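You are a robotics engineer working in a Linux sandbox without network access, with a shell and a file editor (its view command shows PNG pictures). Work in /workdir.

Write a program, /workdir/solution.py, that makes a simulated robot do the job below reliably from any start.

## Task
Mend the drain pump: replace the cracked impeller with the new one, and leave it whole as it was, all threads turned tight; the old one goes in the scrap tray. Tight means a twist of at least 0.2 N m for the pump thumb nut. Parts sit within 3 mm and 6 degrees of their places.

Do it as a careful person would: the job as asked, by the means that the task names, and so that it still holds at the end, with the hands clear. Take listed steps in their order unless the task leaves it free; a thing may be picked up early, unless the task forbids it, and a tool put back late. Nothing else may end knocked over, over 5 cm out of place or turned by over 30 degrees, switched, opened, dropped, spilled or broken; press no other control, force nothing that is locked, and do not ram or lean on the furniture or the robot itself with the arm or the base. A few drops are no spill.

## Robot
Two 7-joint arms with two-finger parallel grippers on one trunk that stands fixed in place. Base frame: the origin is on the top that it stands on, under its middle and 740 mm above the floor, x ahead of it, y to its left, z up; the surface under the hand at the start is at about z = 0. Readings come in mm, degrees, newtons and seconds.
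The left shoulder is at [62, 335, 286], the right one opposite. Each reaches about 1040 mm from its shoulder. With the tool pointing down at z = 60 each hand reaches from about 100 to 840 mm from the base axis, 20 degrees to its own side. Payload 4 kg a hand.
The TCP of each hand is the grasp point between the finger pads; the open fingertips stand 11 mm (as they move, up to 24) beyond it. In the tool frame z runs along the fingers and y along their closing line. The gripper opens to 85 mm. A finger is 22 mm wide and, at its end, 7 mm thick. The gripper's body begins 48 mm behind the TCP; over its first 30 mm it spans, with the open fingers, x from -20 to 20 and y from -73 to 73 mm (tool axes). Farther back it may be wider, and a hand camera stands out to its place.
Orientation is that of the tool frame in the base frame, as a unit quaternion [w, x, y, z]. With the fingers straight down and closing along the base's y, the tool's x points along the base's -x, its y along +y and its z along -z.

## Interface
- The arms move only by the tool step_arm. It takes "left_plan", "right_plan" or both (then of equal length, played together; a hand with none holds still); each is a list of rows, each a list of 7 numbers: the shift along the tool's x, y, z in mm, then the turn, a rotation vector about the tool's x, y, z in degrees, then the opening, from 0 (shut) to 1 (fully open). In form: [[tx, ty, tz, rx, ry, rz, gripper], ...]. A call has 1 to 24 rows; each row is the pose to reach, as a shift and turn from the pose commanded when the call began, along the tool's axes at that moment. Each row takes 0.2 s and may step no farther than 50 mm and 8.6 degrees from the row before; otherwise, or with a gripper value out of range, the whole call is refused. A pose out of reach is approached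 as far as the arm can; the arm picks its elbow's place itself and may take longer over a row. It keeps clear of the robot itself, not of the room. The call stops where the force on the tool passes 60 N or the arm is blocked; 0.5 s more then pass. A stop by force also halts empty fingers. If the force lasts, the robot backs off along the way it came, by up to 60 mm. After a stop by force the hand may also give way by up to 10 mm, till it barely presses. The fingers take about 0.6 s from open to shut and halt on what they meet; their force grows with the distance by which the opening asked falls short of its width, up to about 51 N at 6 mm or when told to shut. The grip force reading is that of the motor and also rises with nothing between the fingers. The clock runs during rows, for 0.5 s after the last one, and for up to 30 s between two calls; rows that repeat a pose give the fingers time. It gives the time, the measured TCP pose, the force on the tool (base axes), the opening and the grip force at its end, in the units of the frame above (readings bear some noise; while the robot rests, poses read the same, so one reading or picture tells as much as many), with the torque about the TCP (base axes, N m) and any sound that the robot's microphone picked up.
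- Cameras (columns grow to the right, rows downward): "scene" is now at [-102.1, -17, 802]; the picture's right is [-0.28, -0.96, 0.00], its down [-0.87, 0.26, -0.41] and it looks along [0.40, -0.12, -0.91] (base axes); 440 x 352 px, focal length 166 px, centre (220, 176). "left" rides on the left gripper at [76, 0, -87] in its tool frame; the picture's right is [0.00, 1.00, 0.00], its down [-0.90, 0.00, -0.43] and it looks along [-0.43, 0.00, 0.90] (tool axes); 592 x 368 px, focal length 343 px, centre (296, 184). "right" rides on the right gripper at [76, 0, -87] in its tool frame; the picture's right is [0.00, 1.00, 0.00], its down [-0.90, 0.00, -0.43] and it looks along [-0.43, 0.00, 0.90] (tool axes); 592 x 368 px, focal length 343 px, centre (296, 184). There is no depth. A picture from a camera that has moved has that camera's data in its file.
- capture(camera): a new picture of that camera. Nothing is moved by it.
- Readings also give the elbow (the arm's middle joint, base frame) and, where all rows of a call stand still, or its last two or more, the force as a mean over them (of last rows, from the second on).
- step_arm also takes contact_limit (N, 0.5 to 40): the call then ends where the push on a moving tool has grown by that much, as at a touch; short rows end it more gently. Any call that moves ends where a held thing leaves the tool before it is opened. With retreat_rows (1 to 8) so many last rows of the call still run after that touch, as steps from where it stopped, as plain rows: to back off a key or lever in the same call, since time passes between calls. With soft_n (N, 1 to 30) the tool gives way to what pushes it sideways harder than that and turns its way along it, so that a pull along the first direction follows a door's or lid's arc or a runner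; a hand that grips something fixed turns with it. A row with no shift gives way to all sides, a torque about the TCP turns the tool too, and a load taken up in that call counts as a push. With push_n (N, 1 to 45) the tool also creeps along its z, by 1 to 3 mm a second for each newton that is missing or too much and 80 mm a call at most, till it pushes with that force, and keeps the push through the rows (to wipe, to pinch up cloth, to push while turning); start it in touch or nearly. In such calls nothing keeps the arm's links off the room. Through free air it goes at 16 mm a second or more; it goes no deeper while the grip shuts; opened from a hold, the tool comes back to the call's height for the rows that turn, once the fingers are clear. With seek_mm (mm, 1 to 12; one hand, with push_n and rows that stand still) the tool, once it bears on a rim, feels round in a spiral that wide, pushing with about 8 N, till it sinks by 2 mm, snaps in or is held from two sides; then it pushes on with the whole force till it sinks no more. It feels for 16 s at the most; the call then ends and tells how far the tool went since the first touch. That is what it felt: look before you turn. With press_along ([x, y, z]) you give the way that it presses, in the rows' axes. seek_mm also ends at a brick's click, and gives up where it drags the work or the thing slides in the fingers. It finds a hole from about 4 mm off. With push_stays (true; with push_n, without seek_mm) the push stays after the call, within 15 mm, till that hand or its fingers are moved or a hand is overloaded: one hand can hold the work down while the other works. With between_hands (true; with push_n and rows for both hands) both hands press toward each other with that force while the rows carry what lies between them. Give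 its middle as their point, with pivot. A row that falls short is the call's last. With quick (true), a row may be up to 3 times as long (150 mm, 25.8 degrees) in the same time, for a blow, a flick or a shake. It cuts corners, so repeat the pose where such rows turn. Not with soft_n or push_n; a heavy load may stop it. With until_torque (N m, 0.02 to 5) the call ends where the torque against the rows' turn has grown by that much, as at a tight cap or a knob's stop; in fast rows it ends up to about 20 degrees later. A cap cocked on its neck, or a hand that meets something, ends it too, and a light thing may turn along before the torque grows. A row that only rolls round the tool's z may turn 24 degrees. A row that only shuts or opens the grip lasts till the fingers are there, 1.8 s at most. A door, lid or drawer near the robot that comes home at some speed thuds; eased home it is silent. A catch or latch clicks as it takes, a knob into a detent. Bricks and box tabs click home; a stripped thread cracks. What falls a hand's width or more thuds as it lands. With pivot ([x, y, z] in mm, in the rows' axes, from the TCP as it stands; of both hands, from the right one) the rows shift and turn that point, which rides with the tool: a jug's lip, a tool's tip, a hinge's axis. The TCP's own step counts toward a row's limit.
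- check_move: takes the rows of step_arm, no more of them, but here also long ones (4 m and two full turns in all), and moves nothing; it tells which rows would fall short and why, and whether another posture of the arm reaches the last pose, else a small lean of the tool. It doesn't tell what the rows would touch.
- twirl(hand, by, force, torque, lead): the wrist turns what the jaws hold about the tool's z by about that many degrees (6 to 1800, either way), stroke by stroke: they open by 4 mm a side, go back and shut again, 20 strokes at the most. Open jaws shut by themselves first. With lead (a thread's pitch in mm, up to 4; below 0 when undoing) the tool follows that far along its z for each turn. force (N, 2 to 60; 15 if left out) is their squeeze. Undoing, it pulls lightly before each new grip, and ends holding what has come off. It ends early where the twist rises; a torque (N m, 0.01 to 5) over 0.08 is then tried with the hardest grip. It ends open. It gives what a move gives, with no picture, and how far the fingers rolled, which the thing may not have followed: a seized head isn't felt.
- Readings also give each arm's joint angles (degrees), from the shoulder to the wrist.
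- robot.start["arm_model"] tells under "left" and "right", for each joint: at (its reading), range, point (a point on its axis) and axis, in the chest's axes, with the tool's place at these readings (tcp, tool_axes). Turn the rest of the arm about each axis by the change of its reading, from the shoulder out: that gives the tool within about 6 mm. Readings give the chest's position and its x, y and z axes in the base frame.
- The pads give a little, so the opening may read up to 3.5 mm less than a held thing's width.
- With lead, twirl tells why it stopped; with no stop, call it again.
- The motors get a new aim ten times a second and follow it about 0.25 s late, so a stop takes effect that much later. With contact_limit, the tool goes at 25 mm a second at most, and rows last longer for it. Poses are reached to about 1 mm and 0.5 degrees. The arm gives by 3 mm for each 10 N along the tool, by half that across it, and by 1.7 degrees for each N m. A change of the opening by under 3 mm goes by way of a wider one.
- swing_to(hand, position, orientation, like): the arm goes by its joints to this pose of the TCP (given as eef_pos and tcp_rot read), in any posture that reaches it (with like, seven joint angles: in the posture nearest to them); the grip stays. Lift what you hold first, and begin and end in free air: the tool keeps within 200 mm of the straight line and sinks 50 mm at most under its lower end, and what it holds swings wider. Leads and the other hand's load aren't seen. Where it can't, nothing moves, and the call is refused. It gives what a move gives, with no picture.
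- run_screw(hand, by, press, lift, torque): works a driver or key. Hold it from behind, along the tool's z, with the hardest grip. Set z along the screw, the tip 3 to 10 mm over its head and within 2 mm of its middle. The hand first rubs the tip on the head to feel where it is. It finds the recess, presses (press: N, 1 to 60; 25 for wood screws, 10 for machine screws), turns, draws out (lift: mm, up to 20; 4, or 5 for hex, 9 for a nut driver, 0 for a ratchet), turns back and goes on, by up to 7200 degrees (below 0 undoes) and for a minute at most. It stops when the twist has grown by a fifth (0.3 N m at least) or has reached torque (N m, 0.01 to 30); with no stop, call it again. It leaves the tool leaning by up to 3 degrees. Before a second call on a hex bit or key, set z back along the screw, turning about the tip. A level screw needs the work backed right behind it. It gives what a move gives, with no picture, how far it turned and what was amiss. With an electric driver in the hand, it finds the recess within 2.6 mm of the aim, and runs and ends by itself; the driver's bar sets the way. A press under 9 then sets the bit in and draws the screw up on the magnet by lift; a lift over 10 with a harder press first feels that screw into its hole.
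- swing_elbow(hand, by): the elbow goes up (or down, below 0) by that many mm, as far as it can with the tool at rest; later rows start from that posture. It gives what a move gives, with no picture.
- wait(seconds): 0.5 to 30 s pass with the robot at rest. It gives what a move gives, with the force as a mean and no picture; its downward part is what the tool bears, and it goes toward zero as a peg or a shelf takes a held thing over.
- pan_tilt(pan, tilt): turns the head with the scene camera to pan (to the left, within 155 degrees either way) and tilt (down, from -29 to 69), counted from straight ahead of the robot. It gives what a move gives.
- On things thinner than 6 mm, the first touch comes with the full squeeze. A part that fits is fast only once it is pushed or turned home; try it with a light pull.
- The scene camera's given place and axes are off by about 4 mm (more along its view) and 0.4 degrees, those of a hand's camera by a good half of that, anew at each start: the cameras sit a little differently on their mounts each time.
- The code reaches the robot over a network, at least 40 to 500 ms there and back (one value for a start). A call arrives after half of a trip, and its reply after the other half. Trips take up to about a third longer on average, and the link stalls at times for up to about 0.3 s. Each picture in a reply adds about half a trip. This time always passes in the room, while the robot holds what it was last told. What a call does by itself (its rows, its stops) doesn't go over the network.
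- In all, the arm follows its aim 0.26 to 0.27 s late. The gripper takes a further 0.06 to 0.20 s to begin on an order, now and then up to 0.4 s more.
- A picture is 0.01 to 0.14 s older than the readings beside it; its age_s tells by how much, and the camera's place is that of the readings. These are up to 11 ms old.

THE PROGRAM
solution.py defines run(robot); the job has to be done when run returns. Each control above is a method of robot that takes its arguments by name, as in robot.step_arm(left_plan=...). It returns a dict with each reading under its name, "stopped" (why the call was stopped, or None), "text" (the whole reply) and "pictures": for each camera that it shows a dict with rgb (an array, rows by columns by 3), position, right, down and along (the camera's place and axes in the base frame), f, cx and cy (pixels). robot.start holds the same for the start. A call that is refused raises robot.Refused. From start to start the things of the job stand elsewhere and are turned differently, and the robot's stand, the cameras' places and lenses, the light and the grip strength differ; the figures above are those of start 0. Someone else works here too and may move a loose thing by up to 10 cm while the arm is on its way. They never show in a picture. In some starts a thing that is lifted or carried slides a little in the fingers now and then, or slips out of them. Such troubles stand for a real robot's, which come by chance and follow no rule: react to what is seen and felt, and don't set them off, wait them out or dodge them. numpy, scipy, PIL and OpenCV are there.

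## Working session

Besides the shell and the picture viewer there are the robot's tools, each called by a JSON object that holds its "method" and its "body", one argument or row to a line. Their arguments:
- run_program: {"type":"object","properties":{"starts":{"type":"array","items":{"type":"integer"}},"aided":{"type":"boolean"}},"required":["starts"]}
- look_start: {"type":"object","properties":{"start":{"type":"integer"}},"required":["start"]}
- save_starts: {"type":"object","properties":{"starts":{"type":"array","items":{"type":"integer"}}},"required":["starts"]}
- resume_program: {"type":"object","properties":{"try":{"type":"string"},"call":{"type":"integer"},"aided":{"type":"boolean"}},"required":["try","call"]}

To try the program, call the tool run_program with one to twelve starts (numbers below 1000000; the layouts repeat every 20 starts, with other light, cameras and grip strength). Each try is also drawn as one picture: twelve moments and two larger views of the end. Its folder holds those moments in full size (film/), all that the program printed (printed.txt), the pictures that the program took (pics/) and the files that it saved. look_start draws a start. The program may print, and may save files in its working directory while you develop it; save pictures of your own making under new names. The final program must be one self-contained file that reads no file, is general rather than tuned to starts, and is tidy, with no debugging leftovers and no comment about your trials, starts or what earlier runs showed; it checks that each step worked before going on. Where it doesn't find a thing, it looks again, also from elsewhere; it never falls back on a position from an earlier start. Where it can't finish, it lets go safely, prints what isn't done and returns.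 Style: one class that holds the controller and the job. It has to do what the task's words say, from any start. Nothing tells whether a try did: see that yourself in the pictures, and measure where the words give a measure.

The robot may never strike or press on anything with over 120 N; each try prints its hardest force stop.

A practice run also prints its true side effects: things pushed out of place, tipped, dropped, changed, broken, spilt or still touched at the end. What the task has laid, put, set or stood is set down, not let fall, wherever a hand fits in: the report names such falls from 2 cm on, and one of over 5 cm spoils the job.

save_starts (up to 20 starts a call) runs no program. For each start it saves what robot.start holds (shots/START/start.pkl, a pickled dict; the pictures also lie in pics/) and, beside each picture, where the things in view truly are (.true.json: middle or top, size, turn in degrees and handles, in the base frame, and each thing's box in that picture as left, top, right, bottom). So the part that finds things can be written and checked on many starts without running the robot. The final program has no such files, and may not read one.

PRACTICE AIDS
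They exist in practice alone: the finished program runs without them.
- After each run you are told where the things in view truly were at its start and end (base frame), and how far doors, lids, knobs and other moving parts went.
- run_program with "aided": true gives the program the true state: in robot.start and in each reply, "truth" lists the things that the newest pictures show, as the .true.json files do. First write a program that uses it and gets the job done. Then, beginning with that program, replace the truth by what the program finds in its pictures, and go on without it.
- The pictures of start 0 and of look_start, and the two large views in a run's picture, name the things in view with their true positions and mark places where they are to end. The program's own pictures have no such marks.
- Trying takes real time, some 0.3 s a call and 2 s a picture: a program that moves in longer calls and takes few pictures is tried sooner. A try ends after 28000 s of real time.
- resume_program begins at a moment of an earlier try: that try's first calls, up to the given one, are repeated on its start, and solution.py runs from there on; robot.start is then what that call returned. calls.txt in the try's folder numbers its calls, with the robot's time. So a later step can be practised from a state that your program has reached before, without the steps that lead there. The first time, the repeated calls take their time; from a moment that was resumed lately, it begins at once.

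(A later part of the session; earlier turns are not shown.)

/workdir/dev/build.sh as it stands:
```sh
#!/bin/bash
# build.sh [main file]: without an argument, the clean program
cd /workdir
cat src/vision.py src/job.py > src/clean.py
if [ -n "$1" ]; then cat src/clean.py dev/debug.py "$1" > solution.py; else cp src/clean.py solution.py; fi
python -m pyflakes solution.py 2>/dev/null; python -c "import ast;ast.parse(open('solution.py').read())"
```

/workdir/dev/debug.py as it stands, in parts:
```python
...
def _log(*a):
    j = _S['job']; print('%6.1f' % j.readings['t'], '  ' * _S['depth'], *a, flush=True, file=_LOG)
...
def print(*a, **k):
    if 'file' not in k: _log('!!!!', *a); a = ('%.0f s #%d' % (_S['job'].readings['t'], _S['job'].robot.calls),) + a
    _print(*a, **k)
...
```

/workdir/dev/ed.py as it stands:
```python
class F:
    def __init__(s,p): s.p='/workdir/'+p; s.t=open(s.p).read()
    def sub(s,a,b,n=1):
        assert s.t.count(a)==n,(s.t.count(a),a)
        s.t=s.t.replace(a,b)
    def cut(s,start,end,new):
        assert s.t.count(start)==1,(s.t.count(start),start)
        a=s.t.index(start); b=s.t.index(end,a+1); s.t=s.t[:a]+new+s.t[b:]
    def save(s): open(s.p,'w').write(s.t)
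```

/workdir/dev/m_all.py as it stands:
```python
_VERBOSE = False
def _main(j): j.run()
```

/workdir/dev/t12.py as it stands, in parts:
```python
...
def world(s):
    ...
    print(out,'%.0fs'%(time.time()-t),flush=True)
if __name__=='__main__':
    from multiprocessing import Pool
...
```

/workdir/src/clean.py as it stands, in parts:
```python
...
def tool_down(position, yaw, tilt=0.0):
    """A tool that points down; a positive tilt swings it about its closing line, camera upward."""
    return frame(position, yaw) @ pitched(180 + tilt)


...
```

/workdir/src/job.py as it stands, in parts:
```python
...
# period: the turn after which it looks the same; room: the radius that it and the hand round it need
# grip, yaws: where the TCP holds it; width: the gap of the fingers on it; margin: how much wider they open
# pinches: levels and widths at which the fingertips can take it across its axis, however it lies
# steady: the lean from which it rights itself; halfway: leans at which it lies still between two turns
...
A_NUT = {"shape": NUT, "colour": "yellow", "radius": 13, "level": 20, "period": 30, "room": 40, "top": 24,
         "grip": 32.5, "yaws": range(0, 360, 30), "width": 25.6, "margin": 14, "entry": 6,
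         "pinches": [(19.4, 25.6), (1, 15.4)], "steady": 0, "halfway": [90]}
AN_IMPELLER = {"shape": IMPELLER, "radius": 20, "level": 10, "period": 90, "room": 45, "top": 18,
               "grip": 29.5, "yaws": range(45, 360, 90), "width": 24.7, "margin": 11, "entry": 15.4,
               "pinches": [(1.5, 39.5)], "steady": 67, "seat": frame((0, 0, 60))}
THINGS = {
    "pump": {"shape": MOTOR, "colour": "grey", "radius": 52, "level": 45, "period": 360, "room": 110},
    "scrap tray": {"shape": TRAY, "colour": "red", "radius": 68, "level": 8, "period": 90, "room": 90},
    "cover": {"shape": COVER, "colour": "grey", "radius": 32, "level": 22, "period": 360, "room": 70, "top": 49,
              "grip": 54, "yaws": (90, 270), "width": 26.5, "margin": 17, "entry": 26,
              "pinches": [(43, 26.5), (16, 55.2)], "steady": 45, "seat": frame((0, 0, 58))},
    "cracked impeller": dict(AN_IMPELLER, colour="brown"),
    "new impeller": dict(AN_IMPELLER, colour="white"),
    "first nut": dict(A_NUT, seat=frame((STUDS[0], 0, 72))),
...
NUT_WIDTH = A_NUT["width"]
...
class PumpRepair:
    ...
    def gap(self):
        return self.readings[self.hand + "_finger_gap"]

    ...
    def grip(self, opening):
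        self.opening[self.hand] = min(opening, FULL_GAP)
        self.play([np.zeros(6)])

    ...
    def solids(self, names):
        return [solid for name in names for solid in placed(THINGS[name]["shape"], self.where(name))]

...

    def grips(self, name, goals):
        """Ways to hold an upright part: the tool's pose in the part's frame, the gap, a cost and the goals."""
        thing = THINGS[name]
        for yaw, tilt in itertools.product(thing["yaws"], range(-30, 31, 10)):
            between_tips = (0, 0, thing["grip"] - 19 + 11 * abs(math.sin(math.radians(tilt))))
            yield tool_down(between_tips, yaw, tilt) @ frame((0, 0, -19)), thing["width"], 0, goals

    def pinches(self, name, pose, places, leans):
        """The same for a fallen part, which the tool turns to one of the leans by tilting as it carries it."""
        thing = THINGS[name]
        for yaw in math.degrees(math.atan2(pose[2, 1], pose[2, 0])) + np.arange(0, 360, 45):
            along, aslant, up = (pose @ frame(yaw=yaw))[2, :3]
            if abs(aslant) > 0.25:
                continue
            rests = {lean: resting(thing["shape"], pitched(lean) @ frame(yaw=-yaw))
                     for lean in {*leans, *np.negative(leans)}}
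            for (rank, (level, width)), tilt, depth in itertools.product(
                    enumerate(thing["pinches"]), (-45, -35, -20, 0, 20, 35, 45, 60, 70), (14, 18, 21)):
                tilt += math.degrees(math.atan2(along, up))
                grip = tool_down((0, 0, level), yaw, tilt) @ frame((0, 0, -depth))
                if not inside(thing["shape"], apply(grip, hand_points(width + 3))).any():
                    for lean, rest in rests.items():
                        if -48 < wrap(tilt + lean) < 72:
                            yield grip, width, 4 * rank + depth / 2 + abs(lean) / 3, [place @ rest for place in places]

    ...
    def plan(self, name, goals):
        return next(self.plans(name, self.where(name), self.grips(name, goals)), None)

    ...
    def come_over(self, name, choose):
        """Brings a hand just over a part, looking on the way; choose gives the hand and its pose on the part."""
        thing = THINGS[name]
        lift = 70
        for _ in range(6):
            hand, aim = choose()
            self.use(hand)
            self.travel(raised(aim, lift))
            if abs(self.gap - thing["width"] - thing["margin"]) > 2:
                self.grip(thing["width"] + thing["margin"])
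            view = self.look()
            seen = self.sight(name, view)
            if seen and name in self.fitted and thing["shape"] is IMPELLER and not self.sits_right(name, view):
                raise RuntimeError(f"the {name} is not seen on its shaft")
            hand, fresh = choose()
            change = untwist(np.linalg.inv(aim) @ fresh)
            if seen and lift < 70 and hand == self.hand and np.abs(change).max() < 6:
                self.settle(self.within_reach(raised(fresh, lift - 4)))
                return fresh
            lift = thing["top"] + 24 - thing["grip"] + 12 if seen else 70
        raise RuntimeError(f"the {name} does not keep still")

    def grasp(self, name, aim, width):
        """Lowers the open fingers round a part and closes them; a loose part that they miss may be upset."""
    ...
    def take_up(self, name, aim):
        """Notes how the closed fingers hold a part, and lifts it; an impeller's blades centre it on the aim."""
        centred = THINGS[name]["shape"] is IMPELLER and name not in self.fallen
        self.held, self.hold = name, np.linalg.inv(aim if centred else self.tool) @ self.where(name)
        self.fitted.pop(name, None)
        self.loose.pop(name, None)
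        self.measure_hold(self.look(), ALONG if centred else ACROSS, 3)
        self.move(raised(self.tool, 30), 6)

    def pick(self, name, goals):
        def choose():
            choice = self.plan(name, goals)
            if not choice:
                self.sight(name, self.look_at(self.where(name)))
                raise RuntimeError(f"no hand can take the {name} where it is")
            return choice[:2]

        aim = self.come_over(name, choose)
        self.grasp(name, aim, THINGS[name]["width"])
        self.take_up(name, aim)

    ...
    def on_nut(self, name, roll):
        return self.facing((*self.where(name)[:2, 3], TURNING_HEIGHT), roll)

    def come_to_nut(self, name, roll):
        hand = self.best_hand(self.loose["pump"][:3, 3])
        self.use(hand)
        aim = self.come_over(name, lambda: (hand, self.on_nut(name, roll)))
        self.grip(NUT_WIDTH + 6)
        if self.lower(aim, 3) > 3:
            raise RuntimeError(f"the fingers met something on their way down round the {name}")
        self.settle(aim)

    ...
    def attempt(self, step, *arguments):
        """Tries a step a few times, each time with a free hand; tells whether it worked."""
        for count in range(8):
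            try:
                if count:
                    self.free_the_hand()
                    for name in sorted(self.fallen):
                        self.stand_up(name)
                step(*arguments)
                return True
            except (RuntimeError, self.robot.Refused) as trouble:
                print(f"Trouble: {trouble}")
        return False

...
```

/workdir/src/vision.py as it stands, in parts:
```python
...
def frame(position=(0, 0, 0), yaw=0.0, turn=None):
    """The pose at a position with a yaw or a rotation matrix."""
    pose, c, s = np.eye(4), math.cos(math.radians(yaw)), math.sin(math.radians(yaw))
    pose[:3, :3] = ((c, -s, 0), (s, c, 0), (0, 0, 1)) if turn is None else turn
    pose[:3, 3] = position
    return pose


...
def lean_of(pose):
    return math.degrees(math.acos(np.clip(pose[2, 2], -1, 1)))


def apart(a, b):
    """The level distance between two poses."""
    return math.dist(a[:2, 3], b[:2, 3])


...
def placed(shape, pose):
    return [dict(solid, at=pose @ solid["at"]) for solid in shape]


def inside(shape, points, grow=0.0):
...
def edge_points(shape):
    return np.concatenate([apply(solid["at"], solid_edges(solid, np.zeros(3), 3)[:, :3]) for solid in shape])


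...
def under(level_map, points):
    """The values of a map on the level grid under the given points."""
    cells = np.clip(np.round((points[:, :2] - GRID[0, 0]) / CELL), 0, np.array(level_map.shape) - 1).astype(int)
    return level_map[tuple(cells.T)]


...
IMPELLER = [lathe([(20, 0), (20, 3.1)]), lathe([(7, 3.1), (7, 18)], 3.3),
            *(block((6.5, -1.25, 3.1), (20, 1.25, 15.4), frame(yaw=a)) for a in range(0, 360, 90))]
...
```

```bash
cd /workdir/dev && cp ../src/job.py ../old/job_026.py && cp ../src/vision.py ../old/vision_026.py && cat > e14.py <<'E'
from ed import F
f=F('src/job.py')
f.sub('''# grip, yaws: where the TCP holds it; width: the gap of the fingers on it; margin: how much wider they open
''','''# grip, yaws, tilt: the height of the TCP that holds it, its turns, and how far the tool may lean
# width: the gap of the fingers on it; margin: how much wider they open
''')
f.sub('''"yaws": range(0, 360, 30), "width": 25.6''','''"yaws": range(0, 360, 30), "tilt": 30, "width": 25.6''')
f.sub('''"yaws": range(45, 360, 90), "width"''','''"yaws": range(45, 360, 90), "tilt": 10, "width"''')
f.sub('''"yaws": (90, 270), "width"''','''"yaws": (90, 270), "tilt": 30, "width"''')
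f.sub('''itertools.product(thing["yaws"], range(-30, 31, 10))''','''itertools.product(thing["yaws"], range(-thing["tilt"], thing["tilt"] + 1, 10))''')
f.save()
E
PYTHONPATH=. python e14.py && cd .. && dev/build.sh dev/m_all.py && cat dev/t5.py | head -30 && cat > dev/t17.py <<'E'
from t12 import *
def one(s):
    j=world(s)
    if j is None: print(s,'none'); return
    rng=np.random.default_rng(s); home=j.loose['new impeller']; out=[]
    j.fitted={}
    for k in range(25):
        d=rng.uniform(30,100); a=rng.uniform(0,6.283)
        p=frame(home[:3,3]+(d*math.cos(a),d*math.sin(a),0),rng.uniform(0,360)) if k else home
        pts=edge_points(placed(IMPELLER,p))
        if k and (inside(j.solids(['pump']),pts,15).any() or not under(j.bench,pts).all() or apart(p,j.loose['scrap tray'])<110): continue
        j.loose['new impeller']=p
        goals=[j.loose['pump']@THINGS['new impeller']['seat']@frame(yaw=a) for a in range(0,360,90)]
        m=j.plan('new impeller',goals); tag=''
        if not m: m=j.plan('new impeller',[]); tag='t'
        out.append(tag+('%s%d'%(m[0][0],round(180-lean_of(m[1]))) if m else 'NONE(%d,%d w%d p%d)'%(*p[:2,3],under(j.to_edge,p[None,:3,3])[0],apart(p,j.loose['pump']))))
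    print(s,home[:2,3],' '.join(out),flush=True)
if __name__=='__main__':
    from multiprocessing import Pool
    with Pool(2) as p: p.map(one,range(20),1)
E
cd dev && OMP_NUM_THREADS=1 timeout 500 python t17.py
```

```text
import sys,json,glob,re
sys.path.insert(0,'/workdir/src')
from PIL import Image
from clean import *
np.set_printoptions(precision=2,suppress=True,linewidth=200)
def load(run):
    out=[]
    for f in sorted(glob.glob(f'/workdir/runs/{run}/pics/*.json'),key=lambda f:int(f.split('/')[-1].split('_')[0])):
        if '.true' in f or f.split('/')[-1].startswith('000'): continue
        p=json.load(open(f)); p['rgb']=np.array(Image.open(f[:-5]+'.png').convert('RGB')); p['name']=f.split('/')[-1]; out.append(p)
    return [None]+out
CAM=frame((76,0,-87),turn=Rotation.from_matrix(np.array([[0,1,0],[-0.9021,0,-0.4317],[-0.4317,0,0.9021]]).T).as_matrix())
def view_of(p,mount=np.eye(4),gap=85):
    v=make_view(p); tool=v['pose']@np.linalg.inv(CAM)
    v=make_view(p,mount,placed(fingers(gap),tool)); v['tool']=tool; return v
if __name__=='__main__':
  full=MOTOR+placed(COVER,frame((0,0,58)))+[s for x in STUDS for s in placed(NUT,frame((x,0,72)))]
  for run,true,mount in (('017_start0',frame((253,8,0),-86),[3.1,.65,-3.83,-.37,-.03,-.16]),('017_start1',frame((371,71,0),-96),[-1.4,2.53,-5.37,-.03,-.29,.37])):
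    P=load(run)
    vs=[view_of(P[k],twist(mount),85 if k<8 else 40) for k in range(2,10)]
    for k,v in enumerate(vs):
        met,pose,_=refine(full,true,[v],(5,5,0,0,0,5),reaches=(8,6,5,4,3,2,2))
        m2,p2,_=refine(full,pose,[v],(5,5,5,0,0,5))
        print(k+2,v['tool'][:3,3],'yaw %.0f'%yaw_of(v['tool']),'met %.2f'%met,pose[:3,3]-true[:3,3],'%.1f'%(yaw_of(pose)-yaw_of(true)),'| %.2f'%m2,p2[:3,3]-true[:3,3])
    met,pose,mt=refine(full,true,vs,(9,9,0,0,0,9),mount_play=MOUNT_PLAY,reaches=(6,5,4,3,2,2,2,2,2)); print('all',met,pose[:3,3]-true[:3,3],untwist(twist(mount)@mt))
    met,pose,mt=refine(full,true,vs,(9,9,9,1,1,9),mount_play=MOUNT_PLAY,reaches=(6,5,4,3,2,2,2,2,2)); print('all free',met,pose[:3,3]-true[:3,3],pose[:3,2]*57.3,untwist(twist(mount)@mt))
1 [344. 254.] r0 r0 r0 r0 r0 r0 l0 r10 r0 r10 r0 r0 l0 r0 r0 r0 l0 r0 l0 r0 r0 r0 r0 r0 r0
0 [291. 319.] r0 r0 r0 r0 r0 l10 r10 r10 r0 l0 r0 r0 r0 r10 r0 r0 l0 l10 r10 r0 r0 r0 l10 r10 r0
2 [376. 277.] r0 l0 l0 r0 r0 r0 r0 r0 l0 r0 l0 r0 r0 r10 l0 r0 r10 r0 l0 l0 l0 r0 r0
3 [295. 172.] l0 r0 r0 l0 r0 l0 l0 l0 l0 l0 r0 l0 r0 r0 l0 l0 l0 l0 l0 r0 l0 r0 l0 l0 l0
5 [137.  82.] r0 r0 r0 r10 r0 r0 r0 r0 r0 r0 r0 r0 r10 r10 r0
6 [321. 255.] r0 r0 r0 l0 l0 l0 l0 l0 l0 l0 r0 l0 l0 r0 l0 l0 l0 r0 l0 l0 r0 r0 l10 l0 l0
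7 [307. 269.] r0 r10 r0 r0 r0 r0 r0 r0 r0 r0 r0 r0 r0 l0 r0 r0 r0 r0 r0 r0 r0 l0 r0 r10 r0
8 [272. 232.] r0 r0 r0 r0 r0 r0 r0 r0 r0 r0 r0 r0 r0 r0 r0 r0 r0 r0 r0 r0 r0 r0 r0 r0 r0
9 [249. 276.] r0 r0 r0 r0 r0 r0 r0 r0 l0 r0 r0 r0 r0 r0 r0 r0 r0 r0 r0 r0 r0 r0 r0 r0 r0
10 [373.  91.] l0 l0 l0 l0 l0 l0 l0 l0 l0 l0 l0 l0 l0 l0 l0 l0 l0 l0 l0 l0 l0 l0
11 [282.  85.] l0 l0 l0 l0 l0 l0 l0 l0 r0 l0 l0 l0 l0 r0 l0 l0 l0 l0 l0 r0 l0 l0 l0 l0 l0
4 [161.  37.] l0 l0 l10 r10 l10 l0 l0 l0 l10 l10 l10 l10 l0 l0 l10 r10 l0 l0 l0
12 [196. 410.] r10 tNONE(214,449 w323 p233) tNONE(173,369 w360 p157) r0 tNONE(249,452 w298 p239) tNONE(139,427 w394 p222) tNONE(190,504 w304 p289) r10 tl10 r10 r10 tNONE(221,490 w290 p274) tl10 tNONE(164,386 w371 p177) tNONE(221,456 w315 p240) r0 tNONE(118,392 w420 p199) tNONE(176,501 w318 p287) r10 r0 r10 r0 tNONE(180,468 w336 p254) tl10 r10
13 [310. 215.] r0 r0 r0 l0 l0 r0 l0 l0 l0 r0 r0 r0 r0 l0 l0 r0 r0 l0 r0 r0 r0 l0 r0 l0 r0
14 [288. 226.] r0 r0 r0 r0 r0 r0 r0 r0 r0 r0 r0 r0 r0 r0 r0 r0 r0 r0 r0 r0 r0 r0 r0 r0
15 [314. 283.] r0 l0 r0 l0 r0 l0 r0 l0 l0 r0 l10 r0 r0 r0 l0 r0 r0 l0 l0 l0 l0 l10 l0 r0 l10
17 [262. 350.] r10 tNONE(215,400 w222 p457) r10 l0 l10 l0 l10 r10 r0 l10 tNONE(209,423 w201 p480) tNONE(267,419 w204 p479) r0 r0 l10 r10 r0 r0 r0 r10 l10 r0 r0 tNONE(276,393 w220 p454) r0
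16 [256. 213.] r0 r0 r0 r0 r0 l0 r0 r0 r0 r0 r0 l0 l0 r0 r0 l0 r0 r0 r0 r0 r0 r0 l0 r0 r0
18 [335. 195.] l0 l0 l0 l0 l0 l0 l0 l0 r0 r0 l0 l0 l0 l0 l0 l0 l0 r0 l0 l0 l0 l0 l0
19 [268. 299.] r0 r0 r0 r0 r0 r0 r0 r0 r0 r0 r0 r0 r0 r0 r0 r0 r0 r0 r0 r0 r0 r0 r0 r0 r0
```

```bash
cd /workdir && grep -n -i "lower short\|!!!!\|UPSET\|hold \|gap" runs/026_start4/log.txt | cut -c1-230 | head -60; ls runs/026_start4 | head -30; sed -n 1,5p runs/026_start4/calls.txt
```

```text
1: 445.3  UPSET new impeller [90]
13: 478.5  !!!! upset failed the fingers did not get hold of the new impeller
26: 501.2  #311 swing_elbow {'hand': 'left', 'by': 150} [109.2, 99.0, 154.1] F [-0.4, 0.5, -0.6] T 0.0 gap 85.1 q [91, 27, 22, 114, -10, 71, 8] elb [64, 134, 659] 
27: 515.2  pic 7 hold 0 new impeller  no fit [ 7.67  0.25 34.17] (108.2 108.4 0.0 y-25.2 l0.0) TRUE [106.0, 105.0] z0.0 yaw 163.0 tilt 3 0.0s
29: 519.3    #323 step_arm {} [252.2, -61.2, 164.6] F [-0.5, -0.2, 0.3] T 0.02 gap 0.0 q [79, 35, 32, 92, -23, 71, -13] elb [112, 97, 631] ['heard: thud', 'stopped in row 10 (left hand): the held thing left the tool; the commanded
30: 521.9  !!!! upset failed the new impeller slipped out of the fingers
36: 534.8  !!!! new impeller True
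37: 534.8  UPSET cracked impeller [90]
41: 543.6    lower short -2.3 (151.6 -120.3 111.7 y75.0 l0.2)
44: 550.0    pic 13 hold 2 cracked impeller  met 0.60 of 4 [0.56 0.5  0.49] [-0.   -0.05 29.71] (150.1 -118.6 60.7 y-60.3 l0.2) TRUE [150.0, -119.0] z60.0 yaw -61.0 tilt 1 0.2s
47: 561.8    pic 14 hold 2 cracked impeller  met 0.48 of 4 [0.45 0.43 0.37] [ 0.   -0.13 29.15] (336.2 -44.9 9.1 y-0.3 l0.2) TRUE [336.0, -45.0] z8.0 yaw 0.0 tilt 1 0.2s
48: 564.6    #353 step_arm {'contact_limit': 5.0} [335.1, -45.7, 30.2] F [-0.5, -0.6, 0.2] T 0.02 gap 25.1 q [73, 45, 30, 103, -33, 41, 21] elb [153, 42, 579] ["stopped in row 5 (left hand): the force on the tool changed by as muc
49: 566.1    lower short 13.1 (335.1 -45.7 30.2 y134.8 l0.3)
61: 589.5  lower short -1.3 (329.2 -52.8 81.2 y45.1 l29.9)
62: 597.7  !!!! upset failed the fingers did not get hold of the cracked impeller
65: 609.8    #379 swing_elbow {'hand': 'left', 'by': 150} [335.4, -44.8, 259.8] F [0.8, 0.0, -0.1] T 0.02 gap 85.3 q [82, 24, 28, 89, 4, 67, -84] elb [89, 157, 671] 
76: 621.3  #384 swing_to {'hand': 'left'} [328.8, 219.2, 725.4] F [-0.7, -1.0, 0.1] T 0.01 gap 85.3 q [23, -16, 1, 52, -1, 99, 2] elb [-42, 378, 690] 
79: 626.4      #385 swing_to {'hand': 'right'} [179.5, -62.9, 259.7] F [0.4, 1.2, 0.9] T 0.02 gap 85.2 q [64, -9, -2, 126, 0, 48, -1] elb [36, -394, 701] 
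87: 660.4  !!!! upset failed the fingers did not get hold of the cracked impeller
93: 678.6  !!!! cracked impeller True
94: 678.6  UPSET new impeller [90]
106: 701.9  lower short -1.6 (191.8 14.1 80.9 y-97.4 l30.3)
107: 710.0  !!!! upset failed the fingers did not get hold of the new impeller
120: 742.2  !!!! upset failed the fingers did not get hold of the new impeller
126: 759.6  !!!! new impeller True
128: 761.7  #459 swing_to {'hand': 'right'} [320.6, -211.6, 726.4] F [0.2, 0.3, -0.2] T -0.02 gap 85.1 q [24, -16, -1, 52, 1, 100, -1] elb [-43, -379, 691] 
129: 767.4  !!!! END real 235 s, cpu 23 s, pics 38 calls 459
calls.txt
examine_003.pkl
examine_006.pkl
examine_010.pkl
examine_017.pkl
examine_020.pkl
examine_029.pkl
examine_032.pkl
examine_035.pkl
examine_038.pkl
film
film.png
fit_003_examine_new_impeller.jpg
fit_006_examine_new_impeller.jpg
fit_010_examine_new_impeller.jpg
fit_011_fitted_cracked_impeller.jpg
fit_011_spot_pump.jpg
fit_012_fitted_cracked_impeller.jpg
fit_012_spot_pump.jpg
fit_013_hold_cracked_impeller.jpg
fit_014_hold_cracked_impeller.jpg
fit_017_examine_cracked_impeller.jpg
fit_020_examine_cracked_impeller.jpg
fit_021_spot_pump.jpg
fit_022_spot_pump.jpg
fit_023_spot_pump.jpg
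fit_024_spot_pump.jpg
fit_025_spot_pump.jpg
fit_026_spot_pump.jpg
fit_029_examine_cracked_impeller.jpg
1 1.2 s step_arm
2 8.7 s swing_to
3 9.7 s step_arm
4 16.8 s swing_to
5 18.1 s pan_tilt
```

```bash
cd /workdir/dev && cp ../old/job_026.py ../src/job.py && cat > e14.py <<'E'
from ed import F
f=F('src/job.py')
f.cut('''    def grips(self, name, goals):''','''    def pinches(self''','''    def grips(self, name, goals):
        """Ways to hold an upright part: the tool's pose in the part's frame, the gap, a cost and the goals.

        Slanted fingers do not fit between an impeller's blades; they take it by the tips, only to set it aside.
        """
        thing = THINGS[name]
        for yaw, tilt in itertools.product(thing["yaws"], range(-30, 31, 10)):
            level, width, cost = thing["grip"] - 19 + 11 * abs(math.sin(math.radians(tilt))), thing["width"], 0
            if thing["shape"] is IMPELLER and abs(tilt) > 10:
                level, width, cost, yaw = 11, 39.5, math.inf if goals else 10, yaw + 45
            yield tool_down((0, 0, level), yaw, tilt) @ frame((0, 0, -19)), width, cost, goals

''')
f.sub('''choose gives the hand and its pose on the part."""''','''choose gives the hand, its pose and its gap."""''')
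f.sub('''            hand, aim = choose()
''','''            hand, aim, width = choose()
''')
f.sub('''            if abs(self.gap - thing["width"] - thing["margin"]) > 2:
                self.grip(thing["width"] + thing["margin"])
''','''            if abs(self.gap - width - thing["margin"]) > 2:
                self.grip(width + thing["margin"])
''')
f.sub('''            hand, fresh = choose()''','''            hand, fresh, _ = choose()''')
f.sub('''                return fresh
''','''                return fresh, width
''')
f.sub('''            return choice[:2]

        aim = self.come_over(name, choose)
        self.grasp(name, aim, THINGS[name]["width"])
''','''            return choice[:3]

        aim, width = self.come_over(name, choose)
        self.grasp(name, aim, width)
''')
f.sub('''        aim = self.come_over(name, lambda: (hand, self.on_nut(name, roll)))''','''        aim, _ = self.come_over(name, lambda: (hand, self.on_nut(name, roll), NUT_WIDTH))''')
f.sub('''is IMPELLER and name not in self.fallen
''','''is IMPELLER and name not in self.fallen and self.gap < 30
''')
f.sub('''            except (RuntimeError, self.robot.Refused) as trouble:''','''            except (RuntimeError, ValueError, LookupError, self.robot.Refused) as trouble:''')
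f.save()
f=F('dev/debug.py')
f.sub('''    if 'file' not in k: _log('!!!!', *a);''','''    if 'file' not in k and __import__('sys').exc_info()[0] not in (None, RuntimeError): _tb.print_exc(file=_LOG)
    if 'file' not in k: _log('!!!!', *a);''')
f.save()
E
PYTHONPATH=. python e14.py && cd .. && dev/build.sh dev/m_all.py && cd dev && sed -i 's/range(20),1/(12,17,5),1/' t17.py && OMP_NUM_THREADS=1 timeout 500 python t17.py
```

```text
17 [262. 350.] r10 tr20 r10 l0 l10 l0 l10 r10 r0 l10 tr20 tl20 r0 r0 l10 r10 r0 r0 r0 r10 l10 r0 r0 tl20 r0
5 [137.  82.] r0 r0 r0 r10 r0 r0 r0 r0 r0 r0 r0 r0 r10 r10 r0
12 [196. 410.] r10 tl20 tr20 r0 tr20 tNONE(139,427 w394 p222) tl20 r10 tl10 r10 r10 tl20 tl10 tr20 tr20 r0 tNONE(118,392 w420 p199) tl20 r10 r0 r10 r0 tl20 tl10 r10
```

{"method": "run_program", "body": {
  "starts": [12,5,17,11],
  "aided": true
}}

```text
start 12: the program ran to its end; ended at 934 s after 584 calls; force stops 0; side effects: none; picture: runs/027_start12/film.png
truly, at the start (base frame, mm): drain pump motor middle [211.0, 216.0, 42.0], turned -76.0 degrees; new impeller middle [196.0, 410.0, 9.0], turned -42.0 degrees; pump cover middle [196.0, 213.0, 82.0], turned -76.0 degrees; pump thumb nut middle [200.0, 263.0, 84.0], turned -76.0 degrees; pump thumb nut middle [223.0, 170.0, 84.0], turned -76.0 degrees; pmp scrap top [272.0, -23.0, 4.0], turned 134.0 degrees; scrap tray middle [272.0, -23.0, 7.0], turned 134.0 degrees; green glass cloth middle [303.0, 647.0, 22.0], its own corners [[358.0, 699.0, 7.0], [318.0, 600.0, 1.0], [367.0, 617.0, 32.0], [238.0, 773.0, 1.0]], 25% lying open; drain pump leaflet middle [623.0, 158.0, 133.0], turned -91.0 degrees; spares tray middle [321.0, 436.0, 7.0], turned -72.0 degrees
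truly, at the end (base frame, mm): drain pump motor middle [141.0, 206.0, 42.0], turned 32.0 degrees; new impeller middle [141.0, 206.0, 69.0], turned -57.0 degrees; pump cover middle [148.0, 193.0, 82.0], turned 32.0 degrees; pump thumb nut middle [100.0, 180.0, 90.0], turned 35.0 degrees; pump thumb nut middle [253.0, 104.0, 12.0], turned -62.0 degrees; cracked impeller middle [273.0, -23.0, 13.0], turned 14.0 degrees; pmp scrap top [272.0, -23.0, 4.0], turned 134.0 degrees; scrap tray middle [272.0, -23.0, 7.0], turned 134.0 degrees; spares tray middle [321.0, 436.0, 7.0], turned -72.0 degrees
212 s #123 Trouble: the right hand did not get where it was sent (None)
213 s #124 Trouble: the right hand did not get where it was sent (None)
216 s #125 Trouble: the right hand did not get where it was sent (None)
414 s #245 Trouble: the hand was stopped as it undid the second nut
453 s #272 Trouble: the hand was stopped as it undid the second nut
481 s #291 Trouble: the pump has shifted under the hand
524 s #315 Trouble: the hand was stopped as it undid the second nut
553 s #334 Trouble: the pump has shifted under the hand
592 s #354 Trouble: the hand was stopped as it undid the second nut
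906 s #554 Trouble: the right hand did not get where it was sent (None)
908 s #556 Trouble: the right hand did not get where it was sent (None)
910 s #558 Trouble: the right hand did not get where it was sent (None)
912 s #560 Trouble: the right hand did not get where it was sent (None)
913 s #562 Trouble: the right hand did not get where it was sent (None)
915 s #564 Trouble: the right hand did not get where it was sent (None)
917 s #566 Trouble: the right hand did not get where it was sent (None)
919 s #568 Trouble: the right hand did not get where it was sent (None)
922 s #570 Trouble: the right hand did not get where it was sent (None)
923 s #572 Trouble: the right hand did not get where it was sent (None)
925 s #574 Trouble: the right hand did not get where it was sent (None)
927 s #576 Trouble: the right hand did not get where it was sent (None)
929 s #578 Trouble: the right hand did not get where it was sent (None)
930 s #580 Trouble: the right hand did not get where it was sent (None)
932 s #582 Trouble: the right hand did not get where it was sent (None)
934 s #584 Trouble: the right hand did not get where it was sent (None)
934 s #584 Not done: screw the first nut on tight; screw the second nut on tight
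934 s #584 END real 1110 s, cpu 82 s, pics 75 calls 584

start 5: the program ran to its end; ended at 1124 s after 659 calls; force stops 0; side effects: none; picture: runs/027_start5/film.png
truly, at the start (base frame, mm): drain pump motor middle [245.0, 14.0, 42.0], turned -90.0 degrees; new impeller middle [137.0, 82.0, 9.0], turned 53.0 degrees; pump cover middle [229.0, 14.0, 82.0], turned -90.0 degrees; pmp scrap top [215.0, -250.0, 4.0], turned -114.0 degrees; drain pump leaflet middle [515.0, 14.0, 133.0], turned -90.0 degrees; spares tray middle [232.0, 256.0, 7.0], turned -73.0 degrees; scrap tray middle [215.0, -250.0, 7.0], turned -114.0 degrees; red tea towel middle [280.0, -465.0, 21.0], its own corners [[154.0, -469.0, 1.0], [245.0, -515.0, 1.0], [419.0, -414.0, 1.0], [310.0, -511.0, 23.0]], 19% lying open
truly, at the end (base frame, mm): drain pump motor middle [242.0, 13.0, 42.0], turned -97.0 degrees; new impeller middle [242.0, 13.0, 69.0], turned -7.0 degrees; pump cover middle [227.0, 15.0, 82.0], turned -97.0 degrees; pump thumb nut middle [247.0, 61.0, 84.0], turned -11.0 degrees; pump thumb nut middle [236.0, -35.0, 84.0], turned 8.0 degrees; cracked impeller middle [215.0, -251.0, 13.0], turned -114.0 degrees; pmp scrap top [215.0, -250.0, 4.0], turned -114.0 degrees
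663 s #376 Trouble: the first nut has swung round in the fingers
1124 s #659 The pump is mended.
1124 s #659 END real 1324 s, cpu 44 s, pics 88 calls 659

start 17: the program ran to its end; ended at 1168 s after 655 calls; force stops 0; side effects: none; picture: runs/027_start17/film.png
truly, at the start (base frame, mm): drain pump motor middle [215.0, -57.0, 42.0], turned -132.0 degrees; new impeller middle [262.0, 350.0, 9.0], turned 101.0 degrees; pump cover middle [203.0, -47.0, 82.0], turned -132.0 degrees; pump thumb nut middle [247.0, -22.0, 84.0], turned -132.0 degrees; pump thumb nut middle [182.0, -93.0, 84.0], turned -132.0 degrees; pmp scrap top [338.0, -229.0, 4.0], turned -103.0 degrees; drain pump leaflet middle [581.0, 21.0, 133.0], turned -94.0 degrees; scrap tray middle [338.0, -229.0, 7.0], turned -103.0 degrees; red tea towel middle [350.0, -465.0, 21.0], its own corners [[225.0, -469.0, 1.0], [316.0, -515.0, 1.0], [490.0, -414.0, 1.0], [380.0, -511.0, 23.0]], 19% lying open; spares tray middle [280.0, 221.0, 7.0], turned -75.0 degrees
truly, at the end (base frame, mm): drain pump motor middle [212.0, -50.0, 42.0], turned -126.0 degrees; new impeller middle [213.0, -50.0, 69.0], turned -125.0 degrees; pump cover middle [200.0, -41.0, 82.0], turned -126.0 degrees; pump thumb nut middle [241.0, -11.0, 84.0], turned -9.0 degrees; pump thumb nut middle [184.0, -89.0, 84.0], turned 10.0 degrees; cracked impeller middle [337.0, -229.0, 13.0], turned -102.0 degrees; pmp scrap top [338.0, -229.0, 4.0], turned -103.0 degrees
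1168 s #655 The pump is mended.
1168 s #655 END real 1367 s, cpu 45 s, pics 86 calls 655

start 11: the program ran to its end; ended at 1025 s after 677 calls; force stops 0; side effects: none; picture: runs/027_start11/film.png
truly, at the start (base frame, mm): drain pump motor middle [388.0, -133.0, 42.0], turned -78.0 degrees; new impeller middle [282.0, 85.0, 9.0], turned -103.0 degrees; pump cover middle [373.0, -136.0, 82.0], turned -78.0 degrees; pump thumb nut middle [378.0, -86.0, 84.0], turned -78.0 degrees; pump thumb nut middle [398.0, -180.0, 84.0], turned -78.0 degrees; cracked impeller middle [388.0, -133.0, 69.0], turned -78.0 degrees; pmp scrap top [345.0, -369.0, 4.0], turned -111.0 degrees; drain pump leaflet middle [621.0, -92.0, 133.0], turned -90.0 degrees; red tea towel middle [386.0, -571.0, 21.0], its own corners [[260.0, -575.0, 1.0], [351.0, -621.0, 1.0], [525.0, -520.0, 1.0], [416.0, -617.0, 23.0]], 19% lying open; scrap tray middle [345.0, -369.0, 7.0], turned -111.0 degrees; spares tray middle [409.0, 177.0, 7.0], turned -102.0 degrees
truly, at the end (base frame, mm): drain pump motor middle [385.0, -139.0, 42.0], turned -80.0 degrees; new impeller middle [385.0, -139.0, 69.0], turned -80.0 degrees; pump cover middle [370.0, -142.0, 82.0], turned -79.0 degrees; pump thumb nut middle [376.0, -92.0, 84.0], turned 31.0 degrees; pump thumb nut middle [393.0, -186.0, 84.0], turned -9.0 degrees; cracked impeller middle [346.0, -370.0, 13.0], turned -142.0 degrees; pmp scrap top [345.0, -369.0, 4.0], turned -111.0 degrees
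565 s #365 Trouble: the cover has swung round in the fingers
1025 s #677 The pump is mended.
1025 s #677 END real 1270 s, cpu 48 s, pics 91 calls 677
```

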